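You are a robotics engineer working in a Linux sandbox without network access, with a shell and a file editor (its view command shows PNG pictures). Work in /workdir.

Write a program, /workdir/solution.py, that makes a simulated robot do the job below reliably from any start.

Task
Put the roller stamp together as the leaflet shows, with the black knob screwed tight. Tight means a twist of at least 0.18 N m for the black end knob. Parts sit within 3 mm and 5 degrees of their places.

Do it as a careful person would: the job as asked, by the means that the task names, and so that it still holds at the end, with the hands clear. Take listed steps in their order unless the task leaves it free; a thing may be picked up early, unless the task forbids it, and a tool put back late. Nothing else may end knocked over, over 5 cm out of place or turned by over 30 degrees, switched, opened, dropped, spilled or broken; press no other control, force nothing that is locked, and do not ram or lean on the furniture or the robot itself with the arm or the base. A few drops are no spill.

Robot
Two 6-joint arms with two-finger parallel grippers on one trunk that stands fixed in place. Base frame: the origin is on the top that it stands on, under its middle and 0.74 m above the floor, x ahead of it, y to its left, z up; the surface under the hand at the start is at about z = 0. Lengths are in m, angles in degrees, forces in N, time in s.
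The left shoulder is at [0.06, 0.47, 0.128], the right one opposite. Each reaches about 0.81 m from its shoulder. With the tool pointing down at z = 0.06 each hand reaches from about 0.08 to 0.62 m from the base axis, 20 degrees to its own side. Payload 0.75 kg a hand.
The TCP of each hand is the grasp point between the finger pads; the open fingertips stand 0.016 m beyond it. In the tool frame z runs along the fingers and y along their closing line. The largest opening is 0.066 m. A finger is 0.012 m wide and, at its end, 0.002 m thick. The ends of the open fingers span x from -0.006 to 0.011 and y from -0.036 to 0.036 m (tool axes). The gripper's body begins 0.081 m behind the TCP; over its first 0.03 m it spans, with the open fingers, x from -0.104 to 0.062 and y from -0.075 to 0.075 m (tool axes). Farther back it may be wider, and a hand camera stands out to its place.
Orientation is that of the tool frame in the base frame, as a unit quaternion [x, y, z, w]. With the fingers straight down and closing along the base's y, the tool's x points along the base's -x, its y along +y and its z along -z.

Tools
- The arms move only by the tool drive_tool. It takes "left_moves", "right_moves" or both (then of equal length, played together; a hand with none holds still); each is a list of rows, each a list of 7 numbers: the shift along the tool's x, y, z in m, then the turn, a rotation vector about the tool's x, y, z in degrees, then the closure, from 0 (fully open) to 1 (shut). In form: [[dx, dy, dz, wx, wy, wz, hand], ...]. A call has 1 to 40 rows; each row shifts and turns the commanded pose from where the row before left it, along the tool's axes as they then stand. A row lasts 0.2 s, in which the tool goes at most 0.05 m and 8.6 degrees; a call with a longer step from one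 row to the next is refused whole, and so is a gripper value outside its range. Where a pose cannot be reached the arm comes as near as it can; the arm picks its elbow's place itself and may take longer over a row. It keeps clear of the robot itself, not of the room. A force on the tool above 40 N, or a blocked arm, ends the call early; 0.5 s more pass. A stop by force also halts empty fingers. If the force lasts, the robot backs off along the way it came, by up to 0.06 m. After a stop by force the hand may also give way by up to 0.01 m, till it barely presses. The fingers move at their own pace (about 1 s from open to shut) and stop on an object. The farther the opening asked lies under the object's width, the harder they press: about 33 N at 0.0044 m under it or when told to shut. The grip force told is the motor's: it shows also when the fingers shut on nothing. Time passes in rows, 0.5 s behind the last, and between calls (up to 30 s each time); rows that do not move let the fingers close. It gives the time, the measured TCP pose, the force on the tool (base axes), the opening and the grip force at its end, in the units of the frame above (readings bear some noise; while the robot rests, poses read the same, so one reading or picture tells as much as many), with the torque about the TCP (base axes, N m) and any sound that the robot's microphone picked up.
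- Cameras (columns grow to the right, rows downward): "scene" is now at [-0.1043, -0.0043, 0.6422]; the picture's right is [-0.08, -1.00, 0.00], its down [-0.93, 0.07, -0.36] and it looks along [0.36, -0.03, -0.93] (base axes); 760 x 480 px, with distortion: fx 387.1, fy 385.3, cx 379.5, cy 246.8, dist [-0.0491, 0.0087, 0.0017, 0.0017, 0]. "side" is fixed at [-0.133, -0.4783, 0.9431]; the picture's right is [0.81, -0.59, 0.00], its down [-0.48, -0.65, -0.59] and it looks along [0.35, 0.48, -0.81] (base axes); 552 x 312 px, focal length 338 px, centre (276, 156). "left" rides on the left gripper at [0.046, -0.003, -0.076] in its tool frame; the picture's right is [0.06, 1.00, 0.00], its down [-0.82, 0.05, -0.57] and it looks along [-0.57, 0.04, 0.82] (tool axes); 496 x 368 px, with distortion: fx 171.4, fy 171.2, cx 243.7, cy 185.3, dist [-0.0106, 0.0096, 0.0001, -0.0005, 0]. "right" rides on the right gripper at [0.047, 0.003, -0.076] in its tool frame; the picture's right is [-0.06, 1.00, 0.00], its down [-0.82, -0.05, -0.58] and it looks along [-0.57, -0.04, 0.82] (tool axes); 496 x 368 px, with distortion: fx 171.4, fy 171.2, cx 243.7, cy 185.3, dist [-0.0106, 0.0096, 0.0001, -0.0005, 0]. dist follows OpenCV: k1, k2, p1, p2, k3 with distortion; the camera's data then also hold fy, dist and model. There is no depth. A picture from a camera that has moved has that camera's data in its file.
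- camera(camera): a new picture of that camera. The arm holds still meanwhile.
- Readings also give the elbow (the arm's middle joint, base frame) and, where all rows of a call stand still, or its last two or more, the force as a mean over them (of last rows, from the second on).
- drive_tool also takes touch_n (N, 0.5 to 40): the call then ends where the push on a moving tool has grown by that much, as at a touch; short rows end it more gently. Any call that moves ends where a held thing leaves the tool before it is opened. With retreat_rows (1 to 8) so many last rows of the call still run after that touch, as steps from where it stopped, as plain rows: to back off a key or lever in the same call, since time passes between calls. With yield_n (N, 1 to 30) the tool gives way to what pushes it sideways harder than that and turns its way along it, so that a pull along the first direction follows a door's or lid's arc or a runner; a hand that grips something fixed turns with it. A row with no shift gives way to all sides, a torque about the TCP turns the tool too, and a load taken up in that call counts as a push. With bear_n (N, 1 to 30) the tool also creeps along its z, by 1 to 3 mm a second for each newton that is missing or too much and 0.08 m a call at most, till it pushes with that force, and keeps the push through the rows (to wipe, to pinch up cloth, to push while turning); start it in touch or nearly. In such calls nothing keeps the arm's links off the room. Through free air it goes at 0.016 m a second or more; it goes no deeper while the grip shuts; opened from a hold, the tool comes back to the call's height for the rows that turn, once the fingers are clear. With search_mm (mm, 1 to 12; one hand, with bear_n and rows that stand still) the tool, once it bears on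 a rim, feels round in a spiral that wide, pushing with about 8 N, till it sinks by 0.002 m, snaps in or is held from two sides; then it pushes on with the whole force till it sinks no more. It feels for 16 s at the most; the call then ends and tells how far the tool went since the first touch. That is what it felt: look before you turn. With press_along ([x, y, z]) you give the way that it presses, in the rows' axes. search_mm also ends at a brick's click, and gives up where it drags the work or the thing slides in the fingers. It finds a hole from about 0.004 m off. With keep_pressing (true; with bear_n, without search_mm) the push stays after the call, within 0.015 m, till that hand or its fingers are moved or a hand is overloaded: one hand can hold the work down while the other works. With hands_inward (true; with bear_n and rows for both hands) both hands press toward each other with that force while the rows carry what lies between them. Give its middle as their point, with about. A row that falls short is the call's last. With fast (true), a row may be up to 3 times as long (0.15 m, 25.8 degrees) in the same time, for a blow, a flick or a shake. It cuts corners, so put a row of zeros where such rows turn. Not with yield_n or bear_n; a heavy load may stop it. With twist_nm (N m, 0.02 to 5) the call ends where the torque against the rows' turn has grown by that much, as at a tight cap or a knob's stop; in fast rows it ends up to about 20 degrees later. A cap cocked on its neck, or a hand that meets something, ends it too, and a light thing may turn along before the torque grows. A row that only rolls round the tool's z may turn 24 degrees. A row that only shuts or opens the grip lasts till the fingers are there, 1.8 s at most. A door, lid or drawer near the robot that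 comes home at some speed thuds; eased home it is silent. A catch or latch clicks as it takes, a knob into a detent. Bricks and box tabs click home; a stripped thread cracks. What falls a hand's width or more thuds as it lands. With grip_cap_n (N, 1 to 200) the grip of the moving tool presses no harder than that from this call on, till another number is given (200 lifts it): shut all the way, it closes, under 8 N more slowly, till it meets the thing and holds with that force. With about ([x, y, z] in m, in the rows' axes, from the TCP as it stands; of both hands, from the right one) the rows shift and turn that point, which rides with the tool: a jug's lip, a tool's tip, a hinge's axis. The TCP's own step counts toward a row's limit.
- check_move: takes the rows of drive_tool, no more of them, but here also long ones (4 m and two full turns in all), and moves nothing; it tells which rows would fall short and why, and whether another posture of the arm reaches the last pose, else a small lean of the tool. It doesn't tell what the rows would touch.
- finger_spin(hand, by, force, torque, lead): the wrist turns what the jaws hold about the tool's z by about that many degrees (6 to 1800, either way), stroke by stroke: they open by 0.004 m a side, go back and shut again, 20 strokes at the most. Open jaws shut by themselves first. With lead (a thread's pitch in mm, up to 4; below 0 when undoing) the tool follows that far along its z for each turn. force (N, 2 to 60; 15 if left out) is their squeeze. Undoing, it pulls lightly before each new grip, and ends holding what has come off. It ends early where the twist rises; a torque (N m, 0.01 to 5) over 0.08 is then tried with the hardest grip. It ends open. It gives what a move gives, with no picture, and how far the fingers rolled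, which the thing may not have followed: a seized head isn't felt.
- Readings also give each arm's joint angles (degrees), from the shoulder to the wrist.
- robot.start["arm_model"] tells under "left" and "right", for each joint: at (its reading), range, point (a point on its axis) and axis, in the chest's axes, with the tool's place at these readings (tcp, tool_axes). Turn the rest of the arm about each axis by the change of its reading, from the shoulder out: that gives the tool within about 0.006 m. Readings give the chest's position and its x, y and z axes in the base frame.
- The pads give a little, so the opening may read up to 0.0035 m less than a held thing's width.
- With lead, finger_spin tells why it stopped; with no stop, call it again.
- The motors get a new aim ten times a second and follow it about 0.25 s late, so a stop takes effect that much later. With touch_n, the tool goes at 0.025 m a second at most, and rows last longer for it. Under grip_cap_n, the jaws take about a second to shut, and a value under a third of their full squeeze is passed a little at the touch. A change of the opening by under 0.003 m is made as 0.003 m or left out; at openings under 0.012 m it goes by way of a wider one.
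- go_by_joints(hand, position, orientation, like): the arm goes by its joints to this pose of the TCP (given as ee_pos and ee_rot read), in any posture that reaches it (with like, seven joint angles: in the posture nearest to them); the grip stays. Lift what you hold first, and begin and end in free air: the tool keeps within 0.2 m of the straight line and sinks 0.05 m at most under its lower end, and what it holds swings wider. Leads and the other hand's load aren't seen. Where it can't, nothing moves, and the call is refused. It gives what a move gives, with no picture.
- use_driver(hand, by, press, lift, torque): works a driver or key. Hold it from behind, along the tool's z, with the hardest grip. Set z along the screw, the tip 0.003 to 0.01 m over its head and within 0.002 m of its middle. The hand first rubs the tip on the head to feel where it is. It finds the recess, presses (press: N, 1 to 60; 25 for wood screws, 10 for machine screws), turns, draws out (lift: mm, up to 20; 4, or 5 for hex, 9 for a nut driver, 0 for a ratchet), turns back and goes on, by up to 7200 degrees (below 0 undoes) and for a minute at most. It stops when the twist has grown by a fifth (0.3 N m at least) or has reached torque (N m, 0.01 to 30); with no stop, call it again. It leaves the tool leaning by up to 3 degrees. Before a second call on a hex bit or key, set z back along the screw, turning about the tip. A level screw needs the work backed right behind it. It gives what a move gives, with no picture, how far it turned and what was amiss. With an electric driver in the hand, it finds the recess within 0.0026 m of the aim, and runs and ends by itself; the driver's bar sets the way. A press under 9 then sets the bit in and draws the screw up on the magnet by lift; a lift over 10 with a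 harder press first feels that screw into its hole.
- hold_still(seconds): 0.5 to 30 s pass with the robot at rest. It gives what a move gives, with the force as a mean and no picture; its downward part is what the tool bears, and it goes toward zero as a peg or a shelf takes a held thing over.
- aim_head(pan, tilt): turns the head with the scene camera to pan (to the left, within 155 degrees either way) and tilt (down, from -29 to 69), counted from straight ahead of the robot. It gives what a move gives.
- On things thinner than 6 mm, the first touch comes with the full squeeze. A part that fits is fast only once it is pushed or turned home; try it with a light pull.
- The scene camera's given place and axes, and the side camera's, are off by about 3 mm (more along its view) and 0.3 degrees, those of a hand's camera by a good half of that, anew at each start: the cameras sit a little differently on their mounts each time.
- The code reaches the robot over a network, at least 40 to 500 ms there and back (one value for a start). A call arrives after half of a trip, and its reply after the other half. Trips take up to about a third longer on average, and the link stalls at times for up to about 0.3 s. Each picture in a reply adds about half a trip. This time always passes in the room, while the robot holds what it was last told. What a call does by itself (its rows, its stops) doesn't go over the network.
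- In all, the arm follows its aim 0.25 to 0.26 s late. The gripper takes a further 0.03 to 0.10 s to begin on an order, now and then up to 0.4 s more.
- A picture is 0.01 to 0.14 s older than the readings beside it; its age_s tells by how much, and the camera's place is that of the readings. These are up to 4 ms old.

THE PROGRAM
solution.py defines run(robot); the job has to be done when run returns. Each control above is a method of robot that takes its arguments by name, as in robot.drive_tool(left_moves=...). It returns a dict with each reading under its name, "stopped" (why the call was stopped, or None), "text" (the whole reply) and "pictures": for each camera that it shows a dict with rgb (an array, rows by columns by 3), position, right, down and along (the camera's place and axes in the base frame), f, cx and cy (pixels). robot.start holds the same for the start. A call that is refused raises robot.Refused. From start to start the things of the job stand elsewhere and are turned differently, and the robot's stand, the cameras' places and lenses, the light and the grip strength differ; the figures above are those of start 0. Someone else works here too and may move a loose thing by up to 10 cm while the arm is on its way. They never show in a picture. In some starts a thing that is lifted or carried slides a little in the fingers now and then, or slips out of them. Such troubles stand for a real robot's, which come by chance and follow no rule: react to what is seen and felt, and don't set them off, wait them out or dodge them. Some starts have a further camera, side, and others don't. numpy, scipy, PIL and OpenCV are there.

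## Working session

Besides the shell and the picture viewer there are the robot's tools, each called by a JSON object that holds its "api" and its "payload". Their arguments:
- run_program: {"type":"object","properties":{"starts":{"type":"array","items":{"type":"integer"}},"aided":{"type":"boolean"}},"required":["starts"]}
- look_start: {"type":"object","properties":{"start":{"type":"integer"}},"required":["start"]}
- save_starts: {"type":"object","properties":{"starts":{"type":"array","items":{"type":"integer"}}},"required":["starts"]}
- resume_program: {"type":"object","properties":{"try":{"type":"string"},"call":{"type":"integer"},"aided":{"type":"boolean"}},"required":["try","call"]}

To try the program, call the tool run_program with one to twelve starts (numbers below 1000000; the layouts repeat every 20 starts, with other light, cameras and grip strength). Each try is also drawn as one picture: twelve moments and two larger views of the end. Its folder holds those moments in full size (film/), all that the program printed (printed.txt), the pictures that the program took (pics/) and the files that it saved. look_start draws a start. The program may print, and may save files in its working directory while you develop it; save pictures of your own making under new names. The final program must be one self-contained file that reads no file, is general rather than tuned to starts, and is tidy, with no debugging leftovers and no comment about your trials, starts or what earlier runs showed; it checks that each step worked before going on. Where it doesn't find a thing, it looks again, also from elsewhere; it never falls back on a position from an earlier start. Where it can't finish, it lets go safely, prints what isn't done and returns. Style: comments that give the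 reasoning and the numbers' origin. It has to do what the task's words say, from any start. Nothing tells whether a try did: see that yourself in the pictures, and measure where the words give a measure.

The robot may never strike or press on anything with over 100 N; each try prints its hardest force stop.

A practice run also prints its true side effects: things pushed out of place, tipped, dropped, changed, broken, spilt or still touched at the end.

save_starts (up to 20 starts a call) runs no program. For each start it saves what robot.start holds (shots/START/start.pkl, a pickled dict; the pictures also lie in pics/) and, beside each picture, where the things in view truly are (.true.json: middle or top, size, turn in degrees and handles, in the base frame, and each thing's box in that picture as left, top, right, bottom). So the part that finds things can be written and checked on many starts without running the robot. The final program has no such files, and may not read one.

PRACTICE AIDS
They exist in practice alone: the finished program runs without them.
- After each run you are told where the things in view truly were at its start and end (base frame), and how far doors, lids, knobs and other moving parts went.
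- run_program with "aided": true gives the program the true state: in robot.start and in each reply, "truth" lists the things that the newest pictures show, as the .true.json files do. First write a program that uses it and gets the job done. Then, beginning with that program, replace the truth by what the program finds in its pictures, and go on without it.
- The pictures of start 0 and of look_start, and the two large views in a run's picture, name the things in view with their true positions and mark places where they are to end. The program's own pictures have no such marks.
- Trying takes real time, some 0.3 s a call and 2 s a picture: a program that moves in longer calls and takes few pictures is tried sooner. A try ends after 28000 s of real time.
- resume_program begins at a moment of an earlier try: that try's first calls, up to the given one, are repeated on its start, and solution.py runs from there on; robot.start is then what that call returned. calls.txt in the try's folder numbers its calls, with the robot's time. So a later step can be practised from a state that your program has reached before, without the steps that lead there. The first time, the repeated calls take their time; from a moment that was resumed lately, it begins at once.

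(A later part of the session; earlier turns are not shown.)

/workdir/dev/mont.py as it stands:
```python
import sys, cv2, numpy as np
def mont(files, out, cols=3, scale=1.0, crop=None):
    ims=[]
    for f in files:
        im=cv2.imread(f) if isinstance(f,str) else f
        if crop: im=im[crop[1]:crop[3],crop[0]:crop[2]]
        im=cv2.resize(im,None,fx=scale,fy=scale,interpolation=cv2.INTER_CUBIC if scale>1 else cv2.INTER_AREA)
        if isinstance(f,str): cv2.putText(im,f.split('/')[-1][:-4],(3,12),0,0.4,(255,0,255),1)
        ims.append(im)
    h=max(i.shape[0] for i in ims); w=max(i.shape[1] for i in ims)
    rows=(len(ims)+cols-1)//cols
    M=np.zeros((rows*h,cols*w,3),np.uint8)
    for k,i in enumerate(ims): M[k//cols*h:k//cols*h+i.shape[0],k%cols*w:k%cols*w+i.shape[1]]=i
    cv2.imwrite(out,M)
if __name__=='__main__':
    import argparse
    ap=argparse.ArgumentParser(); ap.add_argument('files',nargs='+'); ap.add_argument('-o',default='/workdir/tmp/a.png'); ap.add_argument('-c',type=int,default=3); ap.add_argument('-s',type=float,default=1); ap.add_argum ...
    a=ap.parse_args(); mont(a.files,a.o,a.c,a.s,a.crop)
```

```bash
cd /workdir && sed -n 520,1007p src/e_job.py
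```

```text
        for left_over in (0, 0.5, 1):
            place = self.place_for_body(left_over, away_from)
            if place is None and not left_over:
                return
            for arm in () if place is None else (nearer, self.other(nearer)):
                with contextlib.suppress(Blocked):
                    self.plan_grip(arm, self.body, place)
                    yield arm, place, left_over

    def bring_body(self, away_from=None):
        """Stands the body in the clear between the boards, with its block to the left; or just well away from a part."""
        # After every two mishaps the next plan gets its turn.
        plans = list(itertools.islice(self.plans_for_body(away_from), self.setbacks // 2 % 3 + 1))
        if not plans:
            return self.clear_way(self.body)
        arm, place, left_over = plans[-1]
        say("   body plan", arm.side, left_over, len(plans))  # dev
        self.pick(arm, self.body, [self.locate_body(arm)], place)
        self.set_down(arm, place)
        self.workplace = place if away_from is None and not left_over else None
        self.locate_body(arm)

    # ------------------------------------------------------------ putting parts on

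    def measure_body(self, view, spread, swing):
        """Refits the body, expected within that spread and swing of yaw, standing flat. Tells whether it showed."""
        view = copy.deepcopy(view)
        for part in self.fitted:
            for solid in part.solids:
                view.paint(view.covered, apply(self.body.pose @ part.seat, solid.corners), 1)
        flat = upright(self.body.pose[:3, 3] * [1, 1, 0], heading(self.body.pose[:3, 0]))
        # A wide search can catch on a parallel edge, so it starts from several places.
        wide = spread > 3 * MM
        fit = max((Fit([view], self.body, flat, [spread, spread, MM, 0.2 * DEG, 0.2 * DEG, swing],
                       (12, 8, 5, 3, 2, 1.5) if wide else (5, 3, 2, 1.5), flat @ shift(way * spread))
                   for way in ([0 * X, X, -X, Y, -Y] if wide else [0 * X])), key=lambda fit: fit.score)
        show("body", view, self.body, fit, self.body.pose, mmdeg(fit.spread))  # dev
        if fit.score > SURE:
            self.body.pose = fit.pose
        return fit.score > SURE

    def shows_body(self, view):
        """Measures the body, which may be a centimetre from where it was thought to be."""
        return self.measure_body(view, 8 * MM, 4 * DEG) and self.measure_body(view, 3 * MM, 2 * DEG)

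    def locate_body(self, arm):
        """Measures the body in a picture from across it, where the fingers hide least. Returns that."""
        for attempt in range(3):
            if attempt:
                any(self.update(view) for view in self.overviews())
            sides = heading(self.body.pose[:3, 1]) + np.add.outer([0, 180], [0, 15, -15, 30, -30]).ravel() * DEG
            view = self.look_at(arm, apply(self.body.pose, [-0.055, 0, BLOCK.top]), 0.15, sides=sides)
            if self.shows_body(view):
                return view
        raise Trouble("the body isn't to be found")

    def over_seat(self, arm, side, bottom, aside=(0, 0)):
        """The tool's pose that holds its load level over the seat, with the underside at that height."""
        part, tool = arm.load, pointing_down(side)
        tool = turn_onto(tool @ arm.grip[:3, 2], Z) @ tool
        if not part.is_round:
            tool = turn(Z * -wrapped(2 * heading(tool @ arm.grip[:3, 0])) / 2) @ tool
        middle = np.r_[part.seat[:2, 3] + aside, bottom + part.half_height]
        return self.body.pose @ pose(tool, middle - tool @ arm.grip[:3, 3])

    def underside(self, arm, x=0.0):
        """The height of the load's underside over that point of the body's centre line."""
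        held = inv(self.body.pose) @ arm.pose @ arm.grip
        return ((held[:3, 3] - X * x) @ held[:3, 2] - arm.load.half_height) / held[2, 2]

    def choose_side(self, arm):
        """The camera's heading for putting the load on: the fingers have to come down on either side of the block."""
        part = arm.load
        sides = np.add.outer([0, 180], [0, 12, -12, 24, -24] if part.is_round else [0]).ravel() * DEG
        # Fingertips that stand out under the part land first; it drops the last millimetres then.
        tools = [self.over_seat(arm, side, part.seat[2, 3] - part.half_height + 4 * MM) for side in sides]
        costs = crowding(clearances(spread_out(tools, hand_points(part.width + 8 * MM)), self.obstacles(arm)), 4 * MM)
        return sides[self.choose(arm, tools, costs + 0.5 * np.abs(np.sin(sides)) + 0.2 * np.cos(sides))]

    def take_aim(self, arm, side):
        """Measures the body with the hand already turned as for putting on, so that its errors are much the same.

        The camera sees the whole block when its middle is 33 mm ahead of the fingers and 40 mm beside the load.
        If the arm doesn't reach that far, less will do: a finger then hides the block's one end.
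        """
        for attempt in range(3):
            if attempt:
                any(self.update(view) for view in self.overviews())
            tool = self.over_seat(arm, side, STUD.top + 10 * MM)
            ahead, beside, _ = (tool[:3, :3] * [[1], [1], [0]]).T
            middle = apply(self.body.pose, BLOCK.middle) * [1, 1, 0] + Z * tool[2, 3]
            leads = np.repeat([33, 18, 3, -12, -27], 2) * MM
            tools = [pose(tool[:3, :3], middle - lead * ahead + (-1) ** i * 40 * MM * beside)
                     for i, lead in enumerate(leads)]
            costs = crowding(clearances(spread_out(tools, self.bulk(arm)), self.obstacles(arm)), 20 * MM) - leads / (15 * MM)
            try:
                self.travel(arm, tools[self.choose(arm, tools, costs)], 4 * MM)
            except Blocked:
                return self.locate_body(arm)
            view = self.look(arm)
            if self.shows_body(view):
                return view
        raise Trouble("the body isn't to be found")

    def slip_over(self, arm, side, gate, x=0.0, depth=2.5 * MM):
        """Gets the load's hole over the end of a shaft at that height. Tells whether it went on by that depth.

        Each move lands about as far off as the hole has play, so the hand pecks, in a widening spiral. 7 mm past
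        a blocked end press with some 10 N, which neither drags the body nor turns the part much in the fingers.
        """
        for attempt in range(8):
            aside = 0.45 * MM * np.sqrt(attempt) * np.array([np.cos(2.4 * attempt + 2.3), np.sin(2.4 * attempt + 2.3)])
            arm.go(self.over_seat(arm, side, gate + 3.5 * MM, aside), 1.5 * MM, 5 * MM)
            view = self.look(arm)
            # Only the rings leave enough of the block in sight to check on it from here.
            if arm.load not in (self.plate, self.knob) and not self.measure_body(view, 0.7 * MM, 0.3 * DEG):
                return False
            arm.go(self.over_seat(arm, side, gate + 3 * MM, aside), 0.6 * MM, 5 * MM)
            say("   peck", attempt, "gate %.1f" % (gate / MM), "aside", aside / MM, "from", self.rel(arm), end=" ")  # dev
            arm.move(self.over_seat(arm, side, gate - 7 * MM, aside), 2 * MM, free=False)
            say("to", self.rel(arm), arm.reply[arm.side + "_ft_force"])  # dev
            if self.underside(arm, x) < gate - depth:
                # It may have given way in the fingers instead.
                self.look(arm)
                say("   seen", self.rel(arm), self.underside(arm, x) / MM)  # dev
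                if self.underside(arm, x) < gate - depth:
                    return True
            arm.move(self.over_seat(arm, side, gate + 3 * MM), 3 * MM, free=False)
        return False
  # dev
    def rel(self, arm):  # dev
        held = inv(self.body.pose) @ arm.pose @ arm.grip  # dev
        return np.r_[(held[:3, 3] - arm.load.seat[:3, 3] * [1, 1, 0]) / MM - Z * arm.load.half_height / MM, held[:2, 2] / DEG].round(1)  # dev

    def lift_clear(self, arm):
        arm.move(shift(Z * (STUD.top + 12 * MM - self.underside(arm))) @ arm.pose, 5 * MM, free=False)

    def sight_stud(self, arm, side):
        """Corrects the body's place by a picture from over the stud.

        The side plate hides the block's front, and the block's rear alone leaves the stud unsure by some 3 mm.
        """
        tool, stud = self.over_seat(arm, side, STUD.top + 10 * MM), apply(self.body.pose, STUD.middle + Z * 2.5 * MM)
        way = (stud - (tool @ arm.mount)[:3, 3]) * [1, 1, 0]
        tools = [shift(share * way) @ tool for share in (1, 0.8, 0.6)]
        with contextlib.suppress(Blocked):
            self.travel(arm, tools[self.choose(arm, tools, np.arange(3.0))], 3 * MM)
            found = find_stud(self.look(arm), stud)
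            say("   stud moved", None if found is None else (found - stud) / MM)  # dev
            if found is not None:
                self.body.pose = shift(found - stud) @ self.body.pose

    def feel_plate(self, arm, side):
        """Sets the knob on the side plate, beside the stud. Returns how much too high the arm reads it there."""
        face, x = self.knob.seat[2, 3] - self.knob.half_height, -25 * MM
        for height in (STUD.top + 6 * MM, face + 7 * MM):
            arm.go(self.over_seat(arm, side, height, (x, 0)), 1.5 * MM, 8 * MM)
        arm.move(self.over_seat(arm, side, face - 6 * MM, (x, 0)), 2 * MM, free=False)
        self.measure_grip(arm)
        say("   felt", self.rel(arm), arm.reply[arm.side + "_ft_force"])  # dev
        return self.underside(arm, x) - face

    def start_knob(self, arm, side):
        """Gets the knob onto the stud. Tells whether it went on.

        The thread lets it in by 4 mm only, and the arm's height can be off by half of that, so it's felt first.
        """
        self.screwed = 0.0
        self.sight_stud(arm, side)
        error = np.clip(self.feel_plate(arm, side), -3 * MM, 3 * MM)
        self.lift_clear(arm)
        if self.slip_over(arm, side, STUD.top + error, depth=2 * MM):
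            return True
        # The thread holds on to a knob that has gone in unnoticed: the stamp then hangs from it, and lands 6 mm sooner.
        return self.feel_plate(arm, side) > error + 4 * MM

    def lower(self, arm):
        """Takes the load over the shafts' ends, the highest first. Returns the camera's heading."""
        part = arm.load
        for _ in range(3):
            if slant_of(arm.grip) > 25 * DEG:
                break
            side = self.choose_side(arm)
            self.take_aim(arm, side)
            self.travel(arm, self.over_seat(arm, side, STUD.top + 10 * MM), 3 * MM)
            if part is self.knob:
                went_on = self.start_knob(arm, side)
            else:
                went_on = all(self.slip_over(arm, side, *gate) for gate in part.gates)
            if went_on:
                return side
            self.lift_clear(arm)
        raise Trouble(f"the {part.name} doesn't go on")

    def put_on(self, arm):
        """Takes a ring or the plate down to its seat. The knob stays where its thread takes hold."""
        part = arm.load
        side = self.lower(arm)
        floor = part.seat[2, 3] - part.half_height
        # In stages, so that a jam meets no more than some 20 N.
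        while part is not self.knob and self.underside(arm) > floor + 2 * MM:
            before = self.underside(arm)
            arm.move(self.over_seat(arm, side, max(before - 13 * MM, floor - 0.5 * MM)), 4 * MM, free=False)
            say("   down", self.rel(arm), arm.reply[arm.side + "_ft_force"])  # dev
            if self.underside(arm) > before - MM:
                if before > floor + 6 * MM:
                    raise Trouble(f"the {part.name} jams")
                break
        self.let_go(arm, STUD.top - floor + 10 * MM)

    def measure_seated(self, part, view):
        """Measures a part on or up to a centimetre over its seat. Tells whether it showed there."""
        seat = self.body.pose @ part.seat
        spread = [2 * MM, 2 * MM, 4 * MM] + [3 * DEG] * 3
        fit = max((Fit([view], part, seat, spread, start=shift(Z * lift) @ seat) for lift in (0, 6 * MM)),
                  key=lambda fit: fit.score)
        show("seated", view, part, fit, seat)  # dev
        if fit.score > 0.8 * SURE:
            part.pose = fit.pose
        return fit.score > 0.8 * SURE

    def shows_on(self, part, view):
        return self.measure_seated(part, view) and self.is_on(part)

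    def check_on(self, arm, part):
        """Makes sure that the hand's camera shows the part as fitted, from where it is or else from across the body."""
        self.fitted.append(part)        # so that the body is measured by what the part leaves in sight
        try:
            view = arm.look()
            if not (self.measure_body(view, 2 * MM, DEG) and self.shows_on(part, view)
                    or self.shows_on(part, self.locate_body(arm))):
                raise Trouble(f"the {part.name} isn't in its place")
        finally:
            self.fitted.pop()

    # ------------------------------------------------------------ screwing the knob down

    def steady_body(self, arm):
        """Grips the block's rear end, leaning back out of the other hand's way. The stamp would turn with the knob."""
        grip = pose(pointing_down(0, 45 * DEG), [-95 * MM, 0, 42 * MM]) @ shift([-PAD, 0, -TIP])
        arm.set_fingers(self.body.width + 20 * MM)
        self.travel(arm, self.body.pose @ grip @ shift(Z * -40 * MM), 3 * MM)
        if not self.shows_body(arm.look()):
            raise Trouble("the body is no longer where it was")
        for back in (15 * MM, 0.0):
            arm.go(self.body.pose @ grip @ shift(Z * -back), MM, 8 * MM)
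            self.measure_body(arm.look(), 2 * MM, DEG)
        arm.go(self.body.pose @ grip, MM, 8 * MM)
        arm.set_fingers(0)
        if not self.holds(arm, self.body):
            raise Trouble("the fingers missed the block")

    def choose_stroke(self, arm):
        """The camera's heading at the start of a stroke, such that the hand has room and the wrist range for all of it."""
        tools = [self.over_knob(side) for side in CIRCLE]
        sweep = np.vstack([hand_points(arm.width) @ turn(Z * angle).T for angle in np.linspace(0, STROKE, 7)])
        costs = crowding(clearances(spread_out(tools, sweep), self.obstacles(arm, [self.body])), 20 * MM)
        for i, joints in enumerate(map(arm.solve, tools)):
            if joints is None or joints[5] + STROKE > arm.limits[1, 5] - 8 * DEG:
                costs[i] = np.inf
        return CIRCLE[self.choose(arm, tools, costs, 0.02)]

    def over_knob(self, side, ahead=0.0):
        """The tool's pose with the knob that far along its x, and the fingertips 2 mm past the knob's rim."""
        return pose(pointing_down(side), self.knob.pose[:3, 3] + Z * (TIP - 4.2 * MM)) @ shift(X * -ahead)

    def measure_knob(self, arm):
        """Refits the knob on the stud. The strokes make the stamp creep, now and then by several millimetres."""
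        view = arm.look()
        fits = [Fit([view], self.knob, self.knob.pose, [1.5 * MM, 1.5 * MM, MM] + [DEG] * 3, (5, 3, 2, 1.5))]
        fits += [Fit([view], self.knob, self.knob.pose, [6 * MM, 6 * MM, MM] + [DEG] * 3, (16, 12, 8, 5, 3, 2, 1.5),
                     shift(way * 8 * MM) @ self.knob.pose) for way in (0 * X, X, -X, Y, -Y)]
        fit = max(fits, key=lambda fit: fit.score)
        show("knob", view, self.knob, fit, self.knob.pose)  # dev
        if fit.score < 0.8 * SURE:
            raise Trouble("the knob isn't on the stud")
        self.knob.pose = upright(fit.pose[:3, 3])

    def grip_knob(self, arm):
        arm.set_fingers(0)
        if not self.holds(arm, self.knob):
            raise Trouble("the fingers missed the knob")

    def stroke(self, arm, side):
        """Turns the knob by one stroke of the wrist. Tells whether it ran onto its seat.

        A long stroke needs the knob on the wrist's axis, which is near the pads' edge, where a twist can
        squeeze it out. So the end of the thread's 6 mm is done in short strokes, in the middle of the pads.
        """
        angle, ahead = (STROKE, 0.0) if self.screwed < 5.5 * MM else (STROKE / 3, PAD)
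        self.measure_knob(arm)
        if not arm.is_at(self.over_knob(side, ahead), 1.3 * MM):
            arm.go(self.over_knob(side, ahead), 1.2 * MM)
        self.grip_knob(arm)
        start, held = arm.joints[5], apply(inv(arm.pose), self.knob.pose[:3, 3]) * [1, 0, 1]
        stopped = arm.roll(angle, twist_nm=0.15)
        say("   stroke", round((arm.joints[5] - start) / DEG), stopped, arm.reply[arm.side + "_torque"], arm.reply[arm.side + "_ft_force"], arm.pose[:3, 3] / MM, "x %.1f" % (held[0] / MM))  # dev
        if not self.holds(arm, self.knob):
            raise Trouble("the knob has slipped out of the fingers")
        advance = PITCH * (arm.joints[5] - start) / (2 * np.pi)
        self.screwed += advance
        self.knob.pose[:3, 3] = *apply(arm.pose, held)[:2], self.knob.pose[2, 3] - advance
        arm.set_fingers(self.knob.width + 10 * MM)
        arm.roll(start - arm.joints[5])
        return bool(stopped)

    def draw_tight(self, arm, side):
        """Turns the knob on in small steps, and returns the twist that it took last.

        The wrist's own friction, some 0.1 N m, is read first with open fingers and taken off. Single readings
        scatter by 0.025 N m, so three in a row are averaged. The aim is 1.45 times the twist asked for, and
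        comes down to 1.2 times if the pads slip over the knob's ribs before that.
        """
        def twist():
            arm.roll(2 * DEG)
            return -np.dot(arm.reply[arm.side + "_torque"], arm.pose[:3, 2])

        self.measure_knob(arm)
        arm.go(self.over_knob(side, PAD), MM)
        friction = np.mean([twist() for _ in range(7)][1:])
        self.grip_knob(arm)
        twists = [0.0, 0.0]
        for aim in np.interp(np.arange(25), [12, 24], [1.45, 1.2]) * TIGHT:
            twists.append(twist() - friction)
            if min(np.mean(twists[-3:]), twists[-1]) > aim:
                break
        say("   tight: friction %.2f" % friction, np.round(twists, 2), arm.reply[self.other(arm).side + "_torque"], arm.width)  # dev
        arm.set_fingers(self.knob.width + 10 * MM)
        return min(np.mean(twists[-3:]), twists[-1])

    def tighten(self):
        arm, holder = self.right, self.left
        self.steady_body(holder)
        self.knob.pose = upright(np.r_[self.body.pose[:2, 3], self.knob.pose[2, 3]])
        arm.set_fingers(self.knob.width + 10 * MM)
        side = self.choose_stroke(arm)
        # The body was last measured by the other arm, which may see it several millimetres elsewhere.
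        self.travel(arm, shift(Z * 20 * MM) @ self.over_knob(side), 3 * MM)
        self.measure_knob(arm)
        arm.go(shift(Z * 12 * MM) @ self.over_knob(side), MM, 5 * MM)
        # The thread takes some 21 strokes.
        twist = 0.0
        for _ in range(36):
            if self.stroke(arm, side):
                twist = self.draw_tight(arm, side)
                if twist > 1.2 * TIGHT:
                    break
        self.let_go(arm)
        self.let_go(holder, 40 * MM)
        self.park(holder)
        if twist < 1.2 * TIGHT:
            raise Trouble("the knob doesn't get tight")
        # A thread that binds would feel tight, too, but leave a gap under the knob.
        views = [self.locate_body(arm)]
        for _ in range(2):
            if all(self.measure_seated(part, views[-1]) for part in (self.plate, self.knob)):
                if gap(self.plate.pose, self.knob.pose)[2] < gap(self.plate.seat, self.knob.seat)[2] + 3.5 * MM:
                    self.twist = twist
                    return
            views.append(self.look_at(arm, self.knob.pose[:3, 3], 0.12, views))
        raise Trouble("the knob isn't seen to bear on the side plate")

    # ------------------------------------------------------------ the order of things

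    def arm_for(self, part):
        """The arm on the part's side, with the other one parked. Wheels are laid out on the board without ribs."""
        if part.pose is None:
            arm = self.arms[self.ribs[0] ^ part.name.endswith("wheel")]
        else:
            arm = self.left if apply(part.pose, part.waist)[1] > 0 else self.right
        self.park(self.other(arm))
        return arm

    def clear_way(self, thing):
        """Moves what most likely covers or crowds the thing: its nearest neighbour or, if it's unseen, the largest part."""
        others = [each for each in self.loose if each is not thing and each.pose is not None]
        if thing.pose is None:
            side = self.arm_for(thing).base[1]
            others = sorted((each for each in others if each.pose[1, 3] * side > 0), key=lambda each: -each.corners.max())
        else:
            points = apply(thing.pose, thing.corners)
            others = sorted(others + [self.body] * (thing is not self.body),
                            key=lambda each: clearances(points, [(solid, each.pose) for solid in each.solids]).min())
        other = next((each for each in others if each not in self.laid_aside), None)
        if other is None:
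            self.laid_aside = []
            raise Trouble(f"nothing seems to be in the way of the {thing.name}")
        self.laid_aside.append(other)
        if other is self.body:
            # The body has to come back, so the part is taken out of its corner meanwhile.
            self.bring_body(away_from=thing)
            other = thing
        arm = self.arm_for(other)
        self.pick(arm, other, self.locate(arm, other))
        self.lay_down(arm)

    def step(self):
        """Does the next thing that is due."""
        if not self.body_is_handy():
            return self.bring_body()
        if not self.loose:
            return self.tighten()
        part = self.loose[0]
        arm = self.arm_for(part)
        try:
            views = self.locate(arm, part)
        except Blocked as trouble:
            print(f"Looking for something in the way: {trouble}.")
            return self.clear_way(part)
        # A part that slipped over the axle may have found its seat by itself.
        if not self.is_on(part):
            self.pick(arm, part, views)
            mark(self, "put %s %d" % (part.name, len(STATES)))  # dev
            # What could only be had aslant is laid flat, to be picked up afresh.
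            if slant_of(arm.grip) > 17 * DEG:
                return self.lay_down(arm)
            self.put_on(arm)
            self.check_on(arm, part)
        self.fitted.append(self.loose.pop(0))
        self.laid_aside, self.setbacks = [], 0

    def is_threaded(self, arm):
        """Whether the load is on the stud or the axle already, so that it can't be carried off sideways."""
        arm.load.pose = arm.pose @ arm.grip
        return self.is_over_seat(arm.load, 4 * MM) and self.underside(arm) < STUD.top - 2 * MM

    def free_hand(self, arm):
        """Leaves the hand empty and open, without dropping what it still holds."""
        arm.drive([np.zeros(6)] * 2)
        if arm.load is self.body and arm.width > 3 * MM:
            held = arm.pose @ arm.grip
            self.set_down(arm, upright(held[:3, 3] * [1, 1, 0], heading(held[:3, 0])))
        elif arm.load is not None and arm.width > 3 * MM and not self.is_threaded(arm):
            self.lay_down(arm)
        elif arm.closure == 1 or arm.pose[2, 3] < TRAVEL_HEIGHT - 15 * MM:
            self.let_go(arm)

    def recover(self):
        for arm in (self.right, self.left):     # the left hand may be steadying the body against the right one
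            self.free_hand(arm)
        if not any(self.update(view) for view in self.overviews()):
            raise Trouble("the body isn't to be seen upright")
        if not self.loose and not self.shows_on(self.knob, self.locate_body(self.arm_for(self.body))):
            self.loose.append(self.fitted.pop())

    def assemble(self):
        """Works until the knob is tight. After a mishap it frees the hands, looks round and goes on from there."""
        mishaps, upset = 0, False
        for _ in range(50):
            try:
                if upset:
                    self.recover()
                    upset = False
                mark(self, "step %d" % len(STATES))  # dev
                self.step()
            except (Trouble, self.robot.Refused) as trouble:
                print(f"Mishap: {trouble}.")
                mishaps, self.setbacks, upset = mishaps + 1, self.setbacks + 1, True
            if self.twist or mishaps > 12:
                return

    def finish(self):
        """Leaves both hands empty and away from the work, and says how far the job has got."""
        for action in (self.free_hand, self.park):
            for arm in (self.right, self.left):
                try:
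                    action(arm)
                except (Trouble, self.robot.Refused) as trouble:
                    print(f"While clearing the {arm.side} hand: {trouble}.")
        if self.loose:
            print("Not done: still to go on, in this order: " + ", ".join(part.name for part in self.loose) + ".")
        elif not self.twist:
            print("Not done: the knob is on, but not known to be tight.")
        else:
            print(f"Done: the stamp is together, and the knob took {self.twist:.2f} N m.")


def run(robot):
    job = Job(robot)
    DEBUG["job"] = job  # dev
    try:
        job.survey()
        for arm in job.arms:
            job.calibrate(arm)
        job.assemble()
    except (Trouble, robot.Refused) as trouble:
        print(f"Can't begin: {trouble}.")
    job.finish()
```

```bash
cd /workdir && cat src/c_arm.py && sed -n 264,280p src/e_job.py
```

```text
# ---------------------------------------------------------------- the arm

OPEN = 66 * MM                  # the largest opening
TIP = 16.3 * MM                 # the fingertips' ends along the tool's z
PAD = 3 * MM                    # the middle of a fingertip along the tool's x


def finger_lines(width, side):
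    """Three straight edges of a finger that its camera sees, as pairs of ends in the tool frame."""
    ends = np.array([[[-20.0, 5.1, -35.0], [-2.7, 0.3, 13.0]],
                     [[0.0, 0.0, 16.3], [5.5, 0.0, 16.3]],
                     [[8.3, 5.5, 13.0], [13.7, 15.2, -12.0]]]) * MM
    return (ends + Y * width / 2) * [1, side, 1]


def fingers_shape(width):
    def outline(eye):
        pieces = []
        for side in (1, -1):
            for (start, end), count in zip(finger_lines(width, side), (25, 10, 20)):
                points = np.linspace(start, end, count)
                pieces.append((points, unit(np.cross((start - end) * side, eye - points))))
        return joined(*pieces)
    return Shape(outline, BLACK)


def hand_points(width):
    """Points all over the hand in the tool frame: the tapered fingers, then rail, bracket, camera and wrist."""
    points = [(x, side * (y + width / MM / 2), TIP / MM - depth)
              for depth in (0, 4, 9, 15, 22, 30, 40, 52, 66) for side in (1, -1)
              for x in np.linspace(-2 - 0.37 * depth, 8 + 0.25 * depth, 3) for y in (0.1 * depth, 3 + 0.42 * depth)]
    points += [(x, side * y, z) for side in (1, -1)
               for x, y, z in ((22, 75, -81), (-22, 75, -81), (22, 75, -111), (-22, 75, -111), (0, 0, -81), (22, 35, -81),
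                               (-22, 35, -81), (-104, 38, -83), (-104, 0, -83), (-120, 38, -125), (-120, 0, -125),
                               (-65, 38, -105), (62, 12, -80), (48, 12, -72), (40, 40, -200), (-40, 40, -200))]
    return np.array(points) * MM


class Arm:
    """One arm. Poses here are true ones: the motors' readings corrected by what the hand's camera has shown."""

    JOINTS = [0, 1, 3, 4, 5, 6]         # the third of the seven readings is a dummy

    def __init__(self, robot, side):
        self.robot, self.side = robot, side
        start = robot.start
        model = start["arm_model"][side]
        chest = pose(np.array(start["chest axes"]).T, start["chest position"])
        self.zero = np.array(model["at"])[self.JOINTS] * DEG
        self.limits = np.array(model["range"])[self.JOINTS].T * DEG
        self.limits[0, [2, 4]] = 18 * DEG, 6 * DEG      # drive_tool can't work with the elbow or the wrist straight
        self.points = apply(chest, np.array(model["point"])[self.JOINTS])
        self.axes = unit(np.array(model["axis"])[self.JOINTS] @ chest[:3, :3].T)
        self.rest = chest @ pose(Rotation.from_matrix(np.array(model["tool_axes"]).T).as_matrix(), model["tcp"])
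        self.base = self.points[0] * [1, 1, 0]
        self.offset, self.sag, self.origin = np.zeros(6), np.zeros(6), np.eye(4)
        # A joint comes to rest off its command by a bias that depends on the posture, plus the play that
        # friction leaves against its last direction. A Kalman filter per joint keeps track of the two.
        self.trail = np.c_[np.zeros(6), [0.27, 0.45, 0.38, 0.12, 0.07, 0.26]] * DEG
        self.doubt = np.tile(np.diag([0.5, 0.12]) * DEG, (6, 1, 1)) ** 2
        self.closure = 0.0
        self.mount = None               # the camera's pose in the tool frame
        self.boards = None              # where this arm finds the boards
        self.load = None                # the thing in the hand, and its pose in the tool frame
        self.grip = None
        self.declined = []              # goals that the robot wouldn't take this arm to
        self.read(start)
        self.command = self.joints
        self.told_mount = inv(self.chain(self.joints)[0]) @ View(start["pictures"][side]).pose

    def chain(self, joints):
        """The tool's pose at these joint angles, and its Jacobian."""
        rotation, place, axes, points = np.eye(3), np.zeros(3), [], []
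        for axis, point, angle in zip(self.axes, self.points, joints - self.zero):
            axes.append(rotation @ axis)
            points.append(rotation @ point + place)
            rotation = rotation @ turn(axis * angle)
            place = points[-1] - rotation @ point
        tool = pose(rotation, place) @ self.rest
        return tool, np.c_[np.cross(axes, tool[:3, 3] - np.array(points)), axes].T

    def true_pose(self, joints):
        """Each joint is off by a constant, and bends with the lever that gravity has on it."""
        tool, jacobian = self.chain(joints + self.offset + self.sag * self.chain(joints)[1][2])
        return self.origin @ tool, jacobian

    def read(self, reply):
        """Takes in a reply. The joints read to 0.1 degrees only, so the finer TCP reading sharpens them."""
        self.reply = reply
        note_sound(reply)  # dev
        self.width = reply[self.side + "_gripper_width"]
        joints = np.array(reply[self.side + "_joint angles"])[self.JOINTS] * DEG
        told = pose(Rotation.from_quat(reply[self.side + "_ee_rot"]).as_matrix(), reply[self.side + "_ee_pos"])
        tool, jacobian = self.chain(joints)
        trust = np.repeat([10.0, 0.7], 3)
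        self.joints = joints + np.linalg.lstsq(np.vstack([jacobian * trust[:, None], np.eye(6)]),
                                               np.r_[gap(tool, told) * trust, np.zeros(6)], rcond=None)[0]

    @property
    def pose(self):
        return self.true_pose(self.joints)[0]

    @property
    def has_landed(self):
        """The joints' friction reads as up to 5 N upward; more means that the hand rests on something."""
        return self.reply[self.side + "_ft_force"][2] > 6

    def solve(self, goal, joints=None, margin=DEG):
        """Joint angles for a pose, elbow up and that far inside the joints' ranges, or None."""
        if joints is None:
            joints = self.zero.copy()
            joints[0] += wrapped(heading(goal[:3, 3] - 0.2 * goal[:3, 2] - self.base)
                                 - heading(self.rest[:3, 3] - self.base)) * self.axes[0, 2]
            tool = self.chain(joints)[0]
            joints[5] += turn_vector(tool[:3, :3].T @ turn_onto(goal[:3, 2], tool[:3, 2]) @ goal[:3, :3])[2]
        for _ in range(25):
            tool, jacobian = self.true_pose(joints)
            error = gap(tool, goal)
            if np.abs(error).max() < 2e-5:
                joints = wrapped(joints)
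                return joints if np.all((joints > self.limits[0] + margin) & (joints < self.limits[1] - margin)) else None
            step = np.linalg.solve(jacobian.T @ jacobian + 1e-5 * np.eye(6), jacobian.T @ error)
            joints = joints + step / max(1, np.abs(step).max() / 0.4)
        return None

    def drive(self, rows, **options):
        """Sends rows of six numbers, with the present closure. Tells why they ended early, if they did."""
        rows = [[float(value) for value in (*row, self.closure)] for row in rows]
        for first in range(0, len(rows), 40):
            self.read(self.robot.drive_tool(**{self.side + "_moves": rows[first:first + 40]}, **options))
            if self.reply["stopped"] or "out of reach" in self.reply["text"]:
                say("   SHORT", self.side, self.joints / DEG, self.pose[:3, 3] / MM, len(rows), self.reply["stopped"], [l for l in self.reply["text"].splitlines() if "out of reach" in l])  # dev
                return self.reply["stopped"] or "it fell short"
        return None

    def path(self, first, goal, stride):
        """Joint angles along a straight way to the goal, or None if it's out of reach."""
        start, last = self.true_pose(first)[0][:3, 3], self.solve(goal)
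        if last is None:
            return None
        count = int(max(norm(goal[:3, 3] - start) / stride, np.abs(last - first).max() / (6 * DEG))) + 1
        stations = []
        for share in np.linspace(0, 1, count + 1)[1:]:
            # The orientation follows the joints' own way, so the wrist never turns through its stop.
            between = first + share * (last - first)
            joints = self.solve(pose(self.true_pose(between)[0][:3, :3], start + share * (goal[:3, 3] - start)), between)
            stations.append(between if joints is None else joints)
        return stations

    def move(self, goal, stride=30 * MM, free=True):
        """One straight move, with each joint's command led by what it will trail. Tells whether it was stopped.

        Only moves that are known to end in free air teach the filter: it would take a contact for a bias.
        """
        first, rows = self.joints, []
        stations = self.path(first, goal, stride)
        if stations is None:
            raise Trouble(f"the {self.side} hand can't reach {np.round(goal[:3, 3], 3)}")
        bias, play = self.trail[:, 0], np.maximum(self.trail[:, 1], 0.03 * DEG)
        lead = np.clip((self.command - first - bias) / play, -1, 1)
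        for before, joints in zip([first] + stations, stations):
            lead = np.clip(lead + (joints - before) / (0.04 * DEG), -1, 1)
            command = joints + bias + lead * play
            step = inv(self.chain(self.command)[0]) @ self.chain(command)[0]
            self.command = command
            spin = turn_vector(step[:3, :3])
            parts = int(max(norm(step[:3, 3]) / (49 * MM), norm(spin) / (8.5 * DEG))) + 1
            rows += [[*(turn(-spin * i / parts) @ step[:3, 3] / parts), *(spin / parts / DEG)] for i in range(parts)]
        stopped = self.drive(rows)
        if "out of reach" in self.reply["text"]:
            self.declined.append(goal)
        if not stopped and not self.is_at(goal, 40 * MM):
            stopped = "it went astray"
        LOG.append(dict(side=self.side, first=first, last=stations[-1], q=self.joints, cmd=self.command, centre=bias.copy(), play=play, lead=lead * play, free=free, err=gap(goal, self.pose), n=len(rows), F=self.reply[self.side + "_ft_force"], M=self.reply[self.side + "_torque"], t=self.reply["time"]))  # dev
        self.doubt += np.diag([0.1 * DEG + 0.015 * np.abs(self.joints - first).max(), 0.01 * DEG]) ** 2
        if stopped:
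            self.lose_track()
        elif free and not self.has_landed:
            slopes = np.c_[np.ones(6), lead]
            shared = np.einsum("jab,jb->ja", self.doubt, slopes)
            gain = shared / ((slopes * shared).sum(1, keepdims=True) + (0.15 * DEG) ** 2)
            self.trail += gain * np.clip(stations[-1] - self.joints, -3 * DEG, 3 * DEG)[:, None]
            self.trail = np.clip(self.trail, [-6 * DEG, 0], [6 * DEG, DEG])
            self.doubt -= gain[:, :, None] * shared[:, None, :]
        return stopped

    def lose_track(self):
        """A call that ends early leaves the command where the arm has got to."""
        self.command, self.trail[:, 0] = self.joints, 0.0
        self.doubt[:, 0, 0] += DEG ** 2

    def go(self, goal, within=2 * MM, stride=30 * MM):
        """Moves until the tool is that near to the goal (in height, where it's softest, twice that) or has landed."""
        for _ in range(6):
            stopped = self.move(goal, stride)
            if stopped:
                raise Trouble(f"the {self.side} hand was stopped: {stopped}")
            if self.is_at(goal, within) or self.has_landed:
                break

    def is_at(self, goal, within):
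        return norm(gap(goal, self.pose) * [1, 1, 0.5, 0.04, 0.04, 0.04]) < within

    def roll(self, angle, **options):
        """Turns the last joint alone, which leaves the others where friction holds them. Tells whether it was stopped."""
        count = int(abs(angle) / (15 * DEG)) + 1
        stopped = self.drive([[0, 0, 0, 0, 0, angle / count / DEG]] * count + [np.zeros(6)] * 2, **options)
        self.command = self.command + [0, 0, 0, 0, 0, angle]
        if stopped:
            self.lose_track()
        return stopped

    def set_fingers(self, width):
        self.closure = float(np.clip(1 - width / OPEN, 0, 1))
        self.drive([np.zeros(6)] * 2)

    def find_mount(self, view):
        """The camera sits some millimetres off its told place; the fingers in its picture show how.

        They are so near that a millimetre is two or three pixels, so the fit starts from places all round.
        """
        view.pose = self.told_mount
        starts = [shift(np.array([x, y, z]) * MM) for x in (0, -3, 3, -6, 6) for y in (0, -4, 4) for z in (0, -4, 4)]
        fit = max((Fit([view], fingers_shape(self.width), np.eye(4), [2 * MM] * 3 + [0.2 * DEG] * 3, start=start)
                   for start in starts), key=lambda fit: fit.score)
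        say("fingers", round(fit.score, 2), mmdeg(gap(np.eye(4), fit.pose)))  # dev
        if fit.score < 0.45:
            raise Trouble(f"the {self.side} hand's fingers don't stand out in its picture")
        self.mount = inv(fit.pose) @ view.pose

    def look(self):
        """A picture of the hand's camera, at its true pose and with the fingers marked as covering it."""
        reply = self.robot.camera(camera=self.side)
        note_truth(reply)  # dev
        view = View(reply["pictures"][self.side])
        # The arm creeps a little even at rest; the camera's told pose says where it has got to.
        tool, jacobian = self.chain(self.joints)
        self.joints = self.joints + np.linalg.solve(jacobian, gap(tool, view.pose @ inv(self.told_mount)))
        if self.mount is None:
            self.find_mount(view)
        view.pose, view.joints, view.tool = self.pose @ self.mount, self.joints, self.pose
        for side in (1, -1):
            root = np.array([[-25, 8, -50], [25, 20, -35], [30, 30, -40], [0, 60, -60]]) * MM + Y * self.width / 2
            tip = np.array([[7.7, 0, 16.3]]) * MM + Y * self.width / 2
            corners = np.vstack([finger_lines(self.width, side).reshape(-1, 3), np.vstack([root, tip]) * [1, side, 1]])
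            view.paint(view.covered, apply(self.pose, corners), 3)
        return view

    def calibrate(self, sightings, boards):
        """Fits the joints' offsets and sag, and the boards' places, to edges of the boards seen from many postures.

        A sighting holds the joints, a board's index, points on that board and the planes through the camera's
        eye on which they were seen (normals in camera axes). The whole arm may shift, too: both arms then
        have the boards, and all between them, where the head's camera has them.
        """
        spread = np.r_[[1 * DEG] * 3, [3 * DEG] * 3, [0.7 * DEG] * 6, [10 * MM] * 2,
                       np.tile([2.5 * MM, 2.5 * MM, 0.5 * DEG], len(boards))]

        def residuals(scaled):
            values = scaled * spread
            self.offset, self.sag, self.origin = values[:6], values[6:12], shift([*values[12:14], 0])
            self.boards = [moved(board, np.r_[x, y, 0, 0, 0, yaw])
                           for board, (x, y, yaw) in zip(boards, values[14:].reshape(-1, 3))]
            misses = []
            for joints, index, points, normals in sightings:
                rays = unit(apply(inv(self.true_pose(joints)[0] @ self.mount) @ self.boards[index], points))
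                misses.append((rays * normals).sum(1))
            misses = np.concatenate(misses) / (0.3 * DEG)
            # Large misses count less than their square, so that a stray edge can't pull the fit over.
            return np.r_[misses / (1 + misses ** 2) ** 0.25, scaled]

        best = least_squares(residuals, np.zeros(len(spread)), method="lm", ftol=1e-5)
        return np.median(np.abs(residuals(best.x)[:-len(spread)])) * 0.3 * DEG


class Trouble(Exception):
    """A step didn't work."""


class Blocked(Trouble):
    """A part can't be seen or got at, perhaps because another one is in the way."""
                good = np.flatnonzero((strength > 0.25) & (np.abs(offsets) < 0.7))[::2]
                normals = unit(across[good]) @ view.pose[:3, :3]
                sightings.append((view.joints, index, apply(inv(fit.pose), points[good]), normals))
        return arm.calibrate(sightings, self.boards) if sightings else np.inf

    def calibrate(self, arm):
        """Shows the boards to the hand's camera from the postures that it will work in, and fits the arm to them."""
        centre, inward = self.boards[self.arms.index(arm)][:3, 3], -np.sign(arm.base[1])
        middle = np.array([0.2, 0.0, 0.0])
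        # (where, camera's heading mirrored for the left arm, lean): first the own board from high above.
        tour = [(centre + Z * 0.17, 180, 0), (centre + Z * 0.17, 230, 0), (centre + Z * 0.17, 280, 0),
                (centre + Z * 0.11, 100, 0), (centre + Z * 0.11, 160, 20), (centre + Z * 0.11, 230, -20),
                (middle + Z * 0.14, 270, 0), (middle + Z * 0.14, 180, 0), (middle + Z * 0.12, 90, 0)]
        detour = [(place + Z * 0.03, side + 25, lean) for place, side, lean in tour]
        sightings, miss = [], np.inf
        for stop, (place, side, lean) in enumerate(tour + detour):
            if stop >= len(tour) and len(sightings) >= 7:
```

```bash
cd /workdir && cat src/a_geom.py | sed -n 1,90p && grep -n "def distance" -A16 src/b_view.py && cat dev/ed.py && cat dev/build.py
```

```text
"""Puts the roller stamp together: teal wheel, spacer, yellow wheel, spacer, pink wheel, side plate, black knob.

The parts have about half a millimetre of play on their shafts, while the arms' readings are off by several.
So the head's camera only finds things roughly. Each arm is first calibrated against the two boards with its own
camera, which then measures the part, the grip and the body by fitting their outlines; the last bit is felt for.
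The body is stood where both hands reach it, and the left hand holds it while the right one screws the knob down.
"""
import contextlib
import copy
import itertools

import cv2
import numpy as np
from scipy import ndimage
from scipy.optimize import least_squares
from scipy.spatial.transform import Rotation

MM = 0.001
DEG = np.pi / 180
X, Y, Z = np.eye(3)
inv = np.linalg.inv
norm = np.linalg.norm


# ---------------------------------------------------------------- geometry

def unit(v):
    return v / np.maximum(norm(v, axis=-1, keepdims=True), 1e-12)


def pose(rotation=np.eye(3), place=(0, 0, 0)):
    matrix = np.eye(4)
    matrix[:3, :3], matrix[:3, 3] = rotation, place
    return matrix


def shift(vector):
    return pose(place=vector)


def turn(vector):
    """Rotation matrix of a rotation vector."""
    return cv2.Rodrigues(np.asarray(vector, float))[0]


def turn_vector(rotation):
    return Rotation.from_matrix(rotation).as_rotvec()


def turn_onto(a, b):
    """The smallest rotation that takes direction a to direction b."""
    return turn(unit(np.cross(a, b)) * angle_between(a, b))


def angle_between(a, b):
    return np.arctan2(norm(np.cross(a, b)), np.dot(a, b))


def heading(direction):
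    return np.arctan2(direction[1], direction[0])


def wrapped(angle):
    return (angle + np.pi) % (2 * np.pi) - np.pi


def apply(matrix, points):
    return np.asarray(points) @ matrix[:3, :3].T + matrix[:3, 3]


def moved(matrix, step):
    """The pose shifted by step[:3] and turned about its own origin by step[3:], both in base axes."""
    return pose(turn(step[3:6]) @ matrix[:3, :3], matrix[:3, 3] + step[:3])


def gap(start, end):
    """The step that moved() needs to get from one pose to another."""
    return np.r_[end[:3, 3] - start[:3, 3], turn_vector(end[:3, :3] @ start[:3, :3].T)]


def upright(place, yaw=0.0):
    return pose(turn(Z * yaw), place)


def pointing_down(camera_side, lean=0.0):
    """Tool axes with the fingers down and the camera toward a heading; lean swings the tips to the camera's side."""
    return turn(Z * camera_side) @ np.diag([1.0, -1.0, -1.0]) @ turn(Y * lean)
134:    def distance(self, points):
135-        """How far the points are from the solid; below zero inside it."""
136-        points = points - self.middle
137-        radius = np.where(points[..., 0] < 0, *self.radii)
138-        x, y, above = np.moveaxis(np.abs(points) - self.half, -1, 0)
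139-        beside = beyond(x + radius, y + radius) - radius
140-        return beyond(beside, above)
141-
142-    def edges(self, eye, kinds):
143-        """Points on the edges seen from the eye, and for each the direction out of the solid, across the sight line.
144-
145-        Kinds: 'far' and 'near' halves of the top's rim, the 'foot', and the two 'flanks' of the silhouette.
146-        """
147-        facing = ((eye - self.rim) * self.outward).sum(1) > 0
148-        along = np.cross(Z, self.outward)
149-        above, below = eye[2] > self.top, eye[2] < self.bottom
150-        top, foot = self.rim + Z * self.top, self.rim + Z * self.bottom
def sub(p,a,b,n=1):
    p='/workdir/src/'+{'a':'a_geom.py','b':'b_view.py','c':'c_arm.py','d':'d_things.py','e':'e_job.py'}[p]
    s=open(p).read();assert s.count(a)>=1,(p,a);assert n is None or s.count(a)==n,(s.count(a),a);open(p,'w').write(s.replace(a,b))
import sys,glob,re,pickle,base64
mode=sys.argv[1] if len(sys.argv)>1 else 'dev'
F=sorted(glob.glob('/workdir/src/*.py'))
s=[open(f).read() for f in F]
if mode=='final':
    t=''.join(l for l in ''.join(s).splitlines(True) if not l.rstrip().endswith('# dev'))
else:
    t=s[0]+open('/workdir/dev/pre.py').read()+''.join(s[1:])
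    for m in sys.argv[2:]:
        if ':' in m:
            r,tag=m.split(':');st=pickle.load(open(f'/workdir/runs/{r}/states.pkl','rb'))[tag];print('resume',r,'call',st['calls'])
            t+=f'\nimport base64\nSTATE=pickle.loads(base64.b64decode({base64.b64encode(pickle.dumps(st))!r}))\n'
        else: t+='\n'+open(m).read()
    t+='''
_run=run
def run(robot):
    try: _run(Counting(robot))
    finally: dump()
'''
compile(t,'solution.py','exec')
open('/workdir/solution.py','w').write(t)
```

```bash
cd /workdir && sed -n 395,470p runs/058_start21315/calls.txt | cut -c1-160 && cat runs/058_start21315/printed.txt && cat dev/dbg.py 2>/dev/null | head -80; ls dev
```

```text
395 559.6 s camera
396 561.3 s drive_tool
397 570.1 s drive_tool
398 572.1 s drive_tool
399 572.2 s camera
400 573.4 s drive_tool
401 573.5 s camera
402 574.6 s drive_tool
403 574.7 s camera
404 575.7 s drive_tool
405 577.3 s drive_tool
406 578.4 s drive_tool
407 579.8 s drive_tool
408 581.0 s drive_tool
409 582.1 s drive_tool
410 583.2 s drive_tool
411 588.6 s drive_tool
412 589.8 s aim_head
413 589.9 s camera
414 594.2 s drive_tool
415 595.2 s drive_tool
416 595.4 s camera
417 601.5 s drive_tool
418 601.6 s camera
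419 603.6 s drive_tool
420 612.4 s drive_tool
421 614.0 s drive_tool
422 614.1 s camera
423 615.5 s drive_tool
424 615.6 s camera
425 616.7 s drive_tool
426 616.9 s camera
427 617.8 s drive_tool
428 619.4 s drive_tool
429 620.5 s drive_tool
430 621.9 s drive_tool
431 623.1 s drive_tool
432 624.2 s drive_tool
433 625.4 s drive_tool
434 631.2 s drive_tool
435 632.4 s aim_head
436 632.5 s camera
437 636.6 s drive_tool
438 637.6 s drive_tool
439 637.8 s camera
440 644.3 s drive_tool
441 644.4 s camera
442 646.3 s drive_tool
443 655.1 s drive_tool
444 657.3 s drive_tool
445 658.1 s drive_tool
446 658.3 s camera
447 659.6 s drive_tool
448 659.7 s camera
449 660.9 s drive_tool
450 661.0 s camera
451 661.9 s drive_tool
452 663.5 s drive_tool
453 664.6 s drive_tool
454 666.2 s drive_tool
455 667.5 s drive_tool
456 668.5 s drive_tool
457 669.6 s drive_tool
458 678.3 s drive_tool
459 679.7 s drive_tool
460 680.8 s aim_head
461 681.0 s camera
462 687.2 s drive_tool
463 688.4 s drive_tool
464 688.6 s camera
465 694.7 s drive_tool
466 694.8 s camera
467 696.5 s drive_tool
468 698.5 s drive_tool
469 699.4 s drive_tool
470 699.5 s camera
Mishap: the left hand was stopped: it fell short.
Mishap: the right hand was stopped: stopped in row 6 (right hand): the held thing left the tool; the commanded pose is now the measured one.
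Mishap: the fingers missed the side plate.
Mishap: the fingers missed the side plate.
Mishap: the fingers missed the side plate.
Mishap: the fingers missed the side plate.
Done: the stamp is together, and the knob took 0.30 N m.
import pickle,sys,glob,json,time
sys.path.insert(0,'/workdir/dev')
from mont import mont
np.set_printoptions(precision=2, suppress=True, linewidth=170)
def overlay(view,shape,T,size=70,k=3,matches=None,centre=None,text=None):
    P,a=shape.outline(apply(inv(T),view.eye)); px=view.pixels(apply(T,P))
    c=np.round(view.pixels(T[:3,3]) if centre is None else centre).astype(int)
    im=np.clip(view.rgb*200,0,255).astype(np.uint8)[:,:,::-1]
    M=np.array([[k,0,k*(size-c[0])],[0,k,k*(size-c[1])]],float)
    im=cv2.warpAffine(im,M,(2*size*k,2*size*k),flags=cv2.INTER_CUBIC)
    for p,s in zip(px,view.shows(px)):
        cv2.circle(im,tuple(np.round((p*k+M[:,2])*16).astype(int).tolist()),14,(255,60,0) if s else (0,0,255),-1,cv2.LINE_AA,4)
    if text: cv2.putText(im,text,(3,14),0,0.45,(255,0,255),1)
    return im
backl.py
bodycov.py
build.py
calstat.py
col.py
dbg.py
e1.py
e2.py
e3.py
e4.py
ed.py
ends.py
fing.py
fing2.py
fitbody.py
fitkin.py
fitplay.py
go.py
k1.py
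k2.py
k3.py
k4.py
kf.py
kin.py
lag.py
lay.py
lg.py
lib0.py
lib1.py
load.py
mont.py
mv.py
off.py
ov.py
pecks.py
pic.py
pre.py
r1.py
r10.py
r11.py
r12.py
r2.py
r3.py
r4.py
r5.py
r6.py
r7.py
r8.py
r9.py
replay.py
seq.py
short.py
sweep.py
t1.py
t10.py
t11.py
t12.py
t13.py
t2.py
t3.py
t4.py
t5.py
t6.py
t7.py
t8.py
t9.py
vis0.py
z1.py
z2.py
z3.py
z4.py
```

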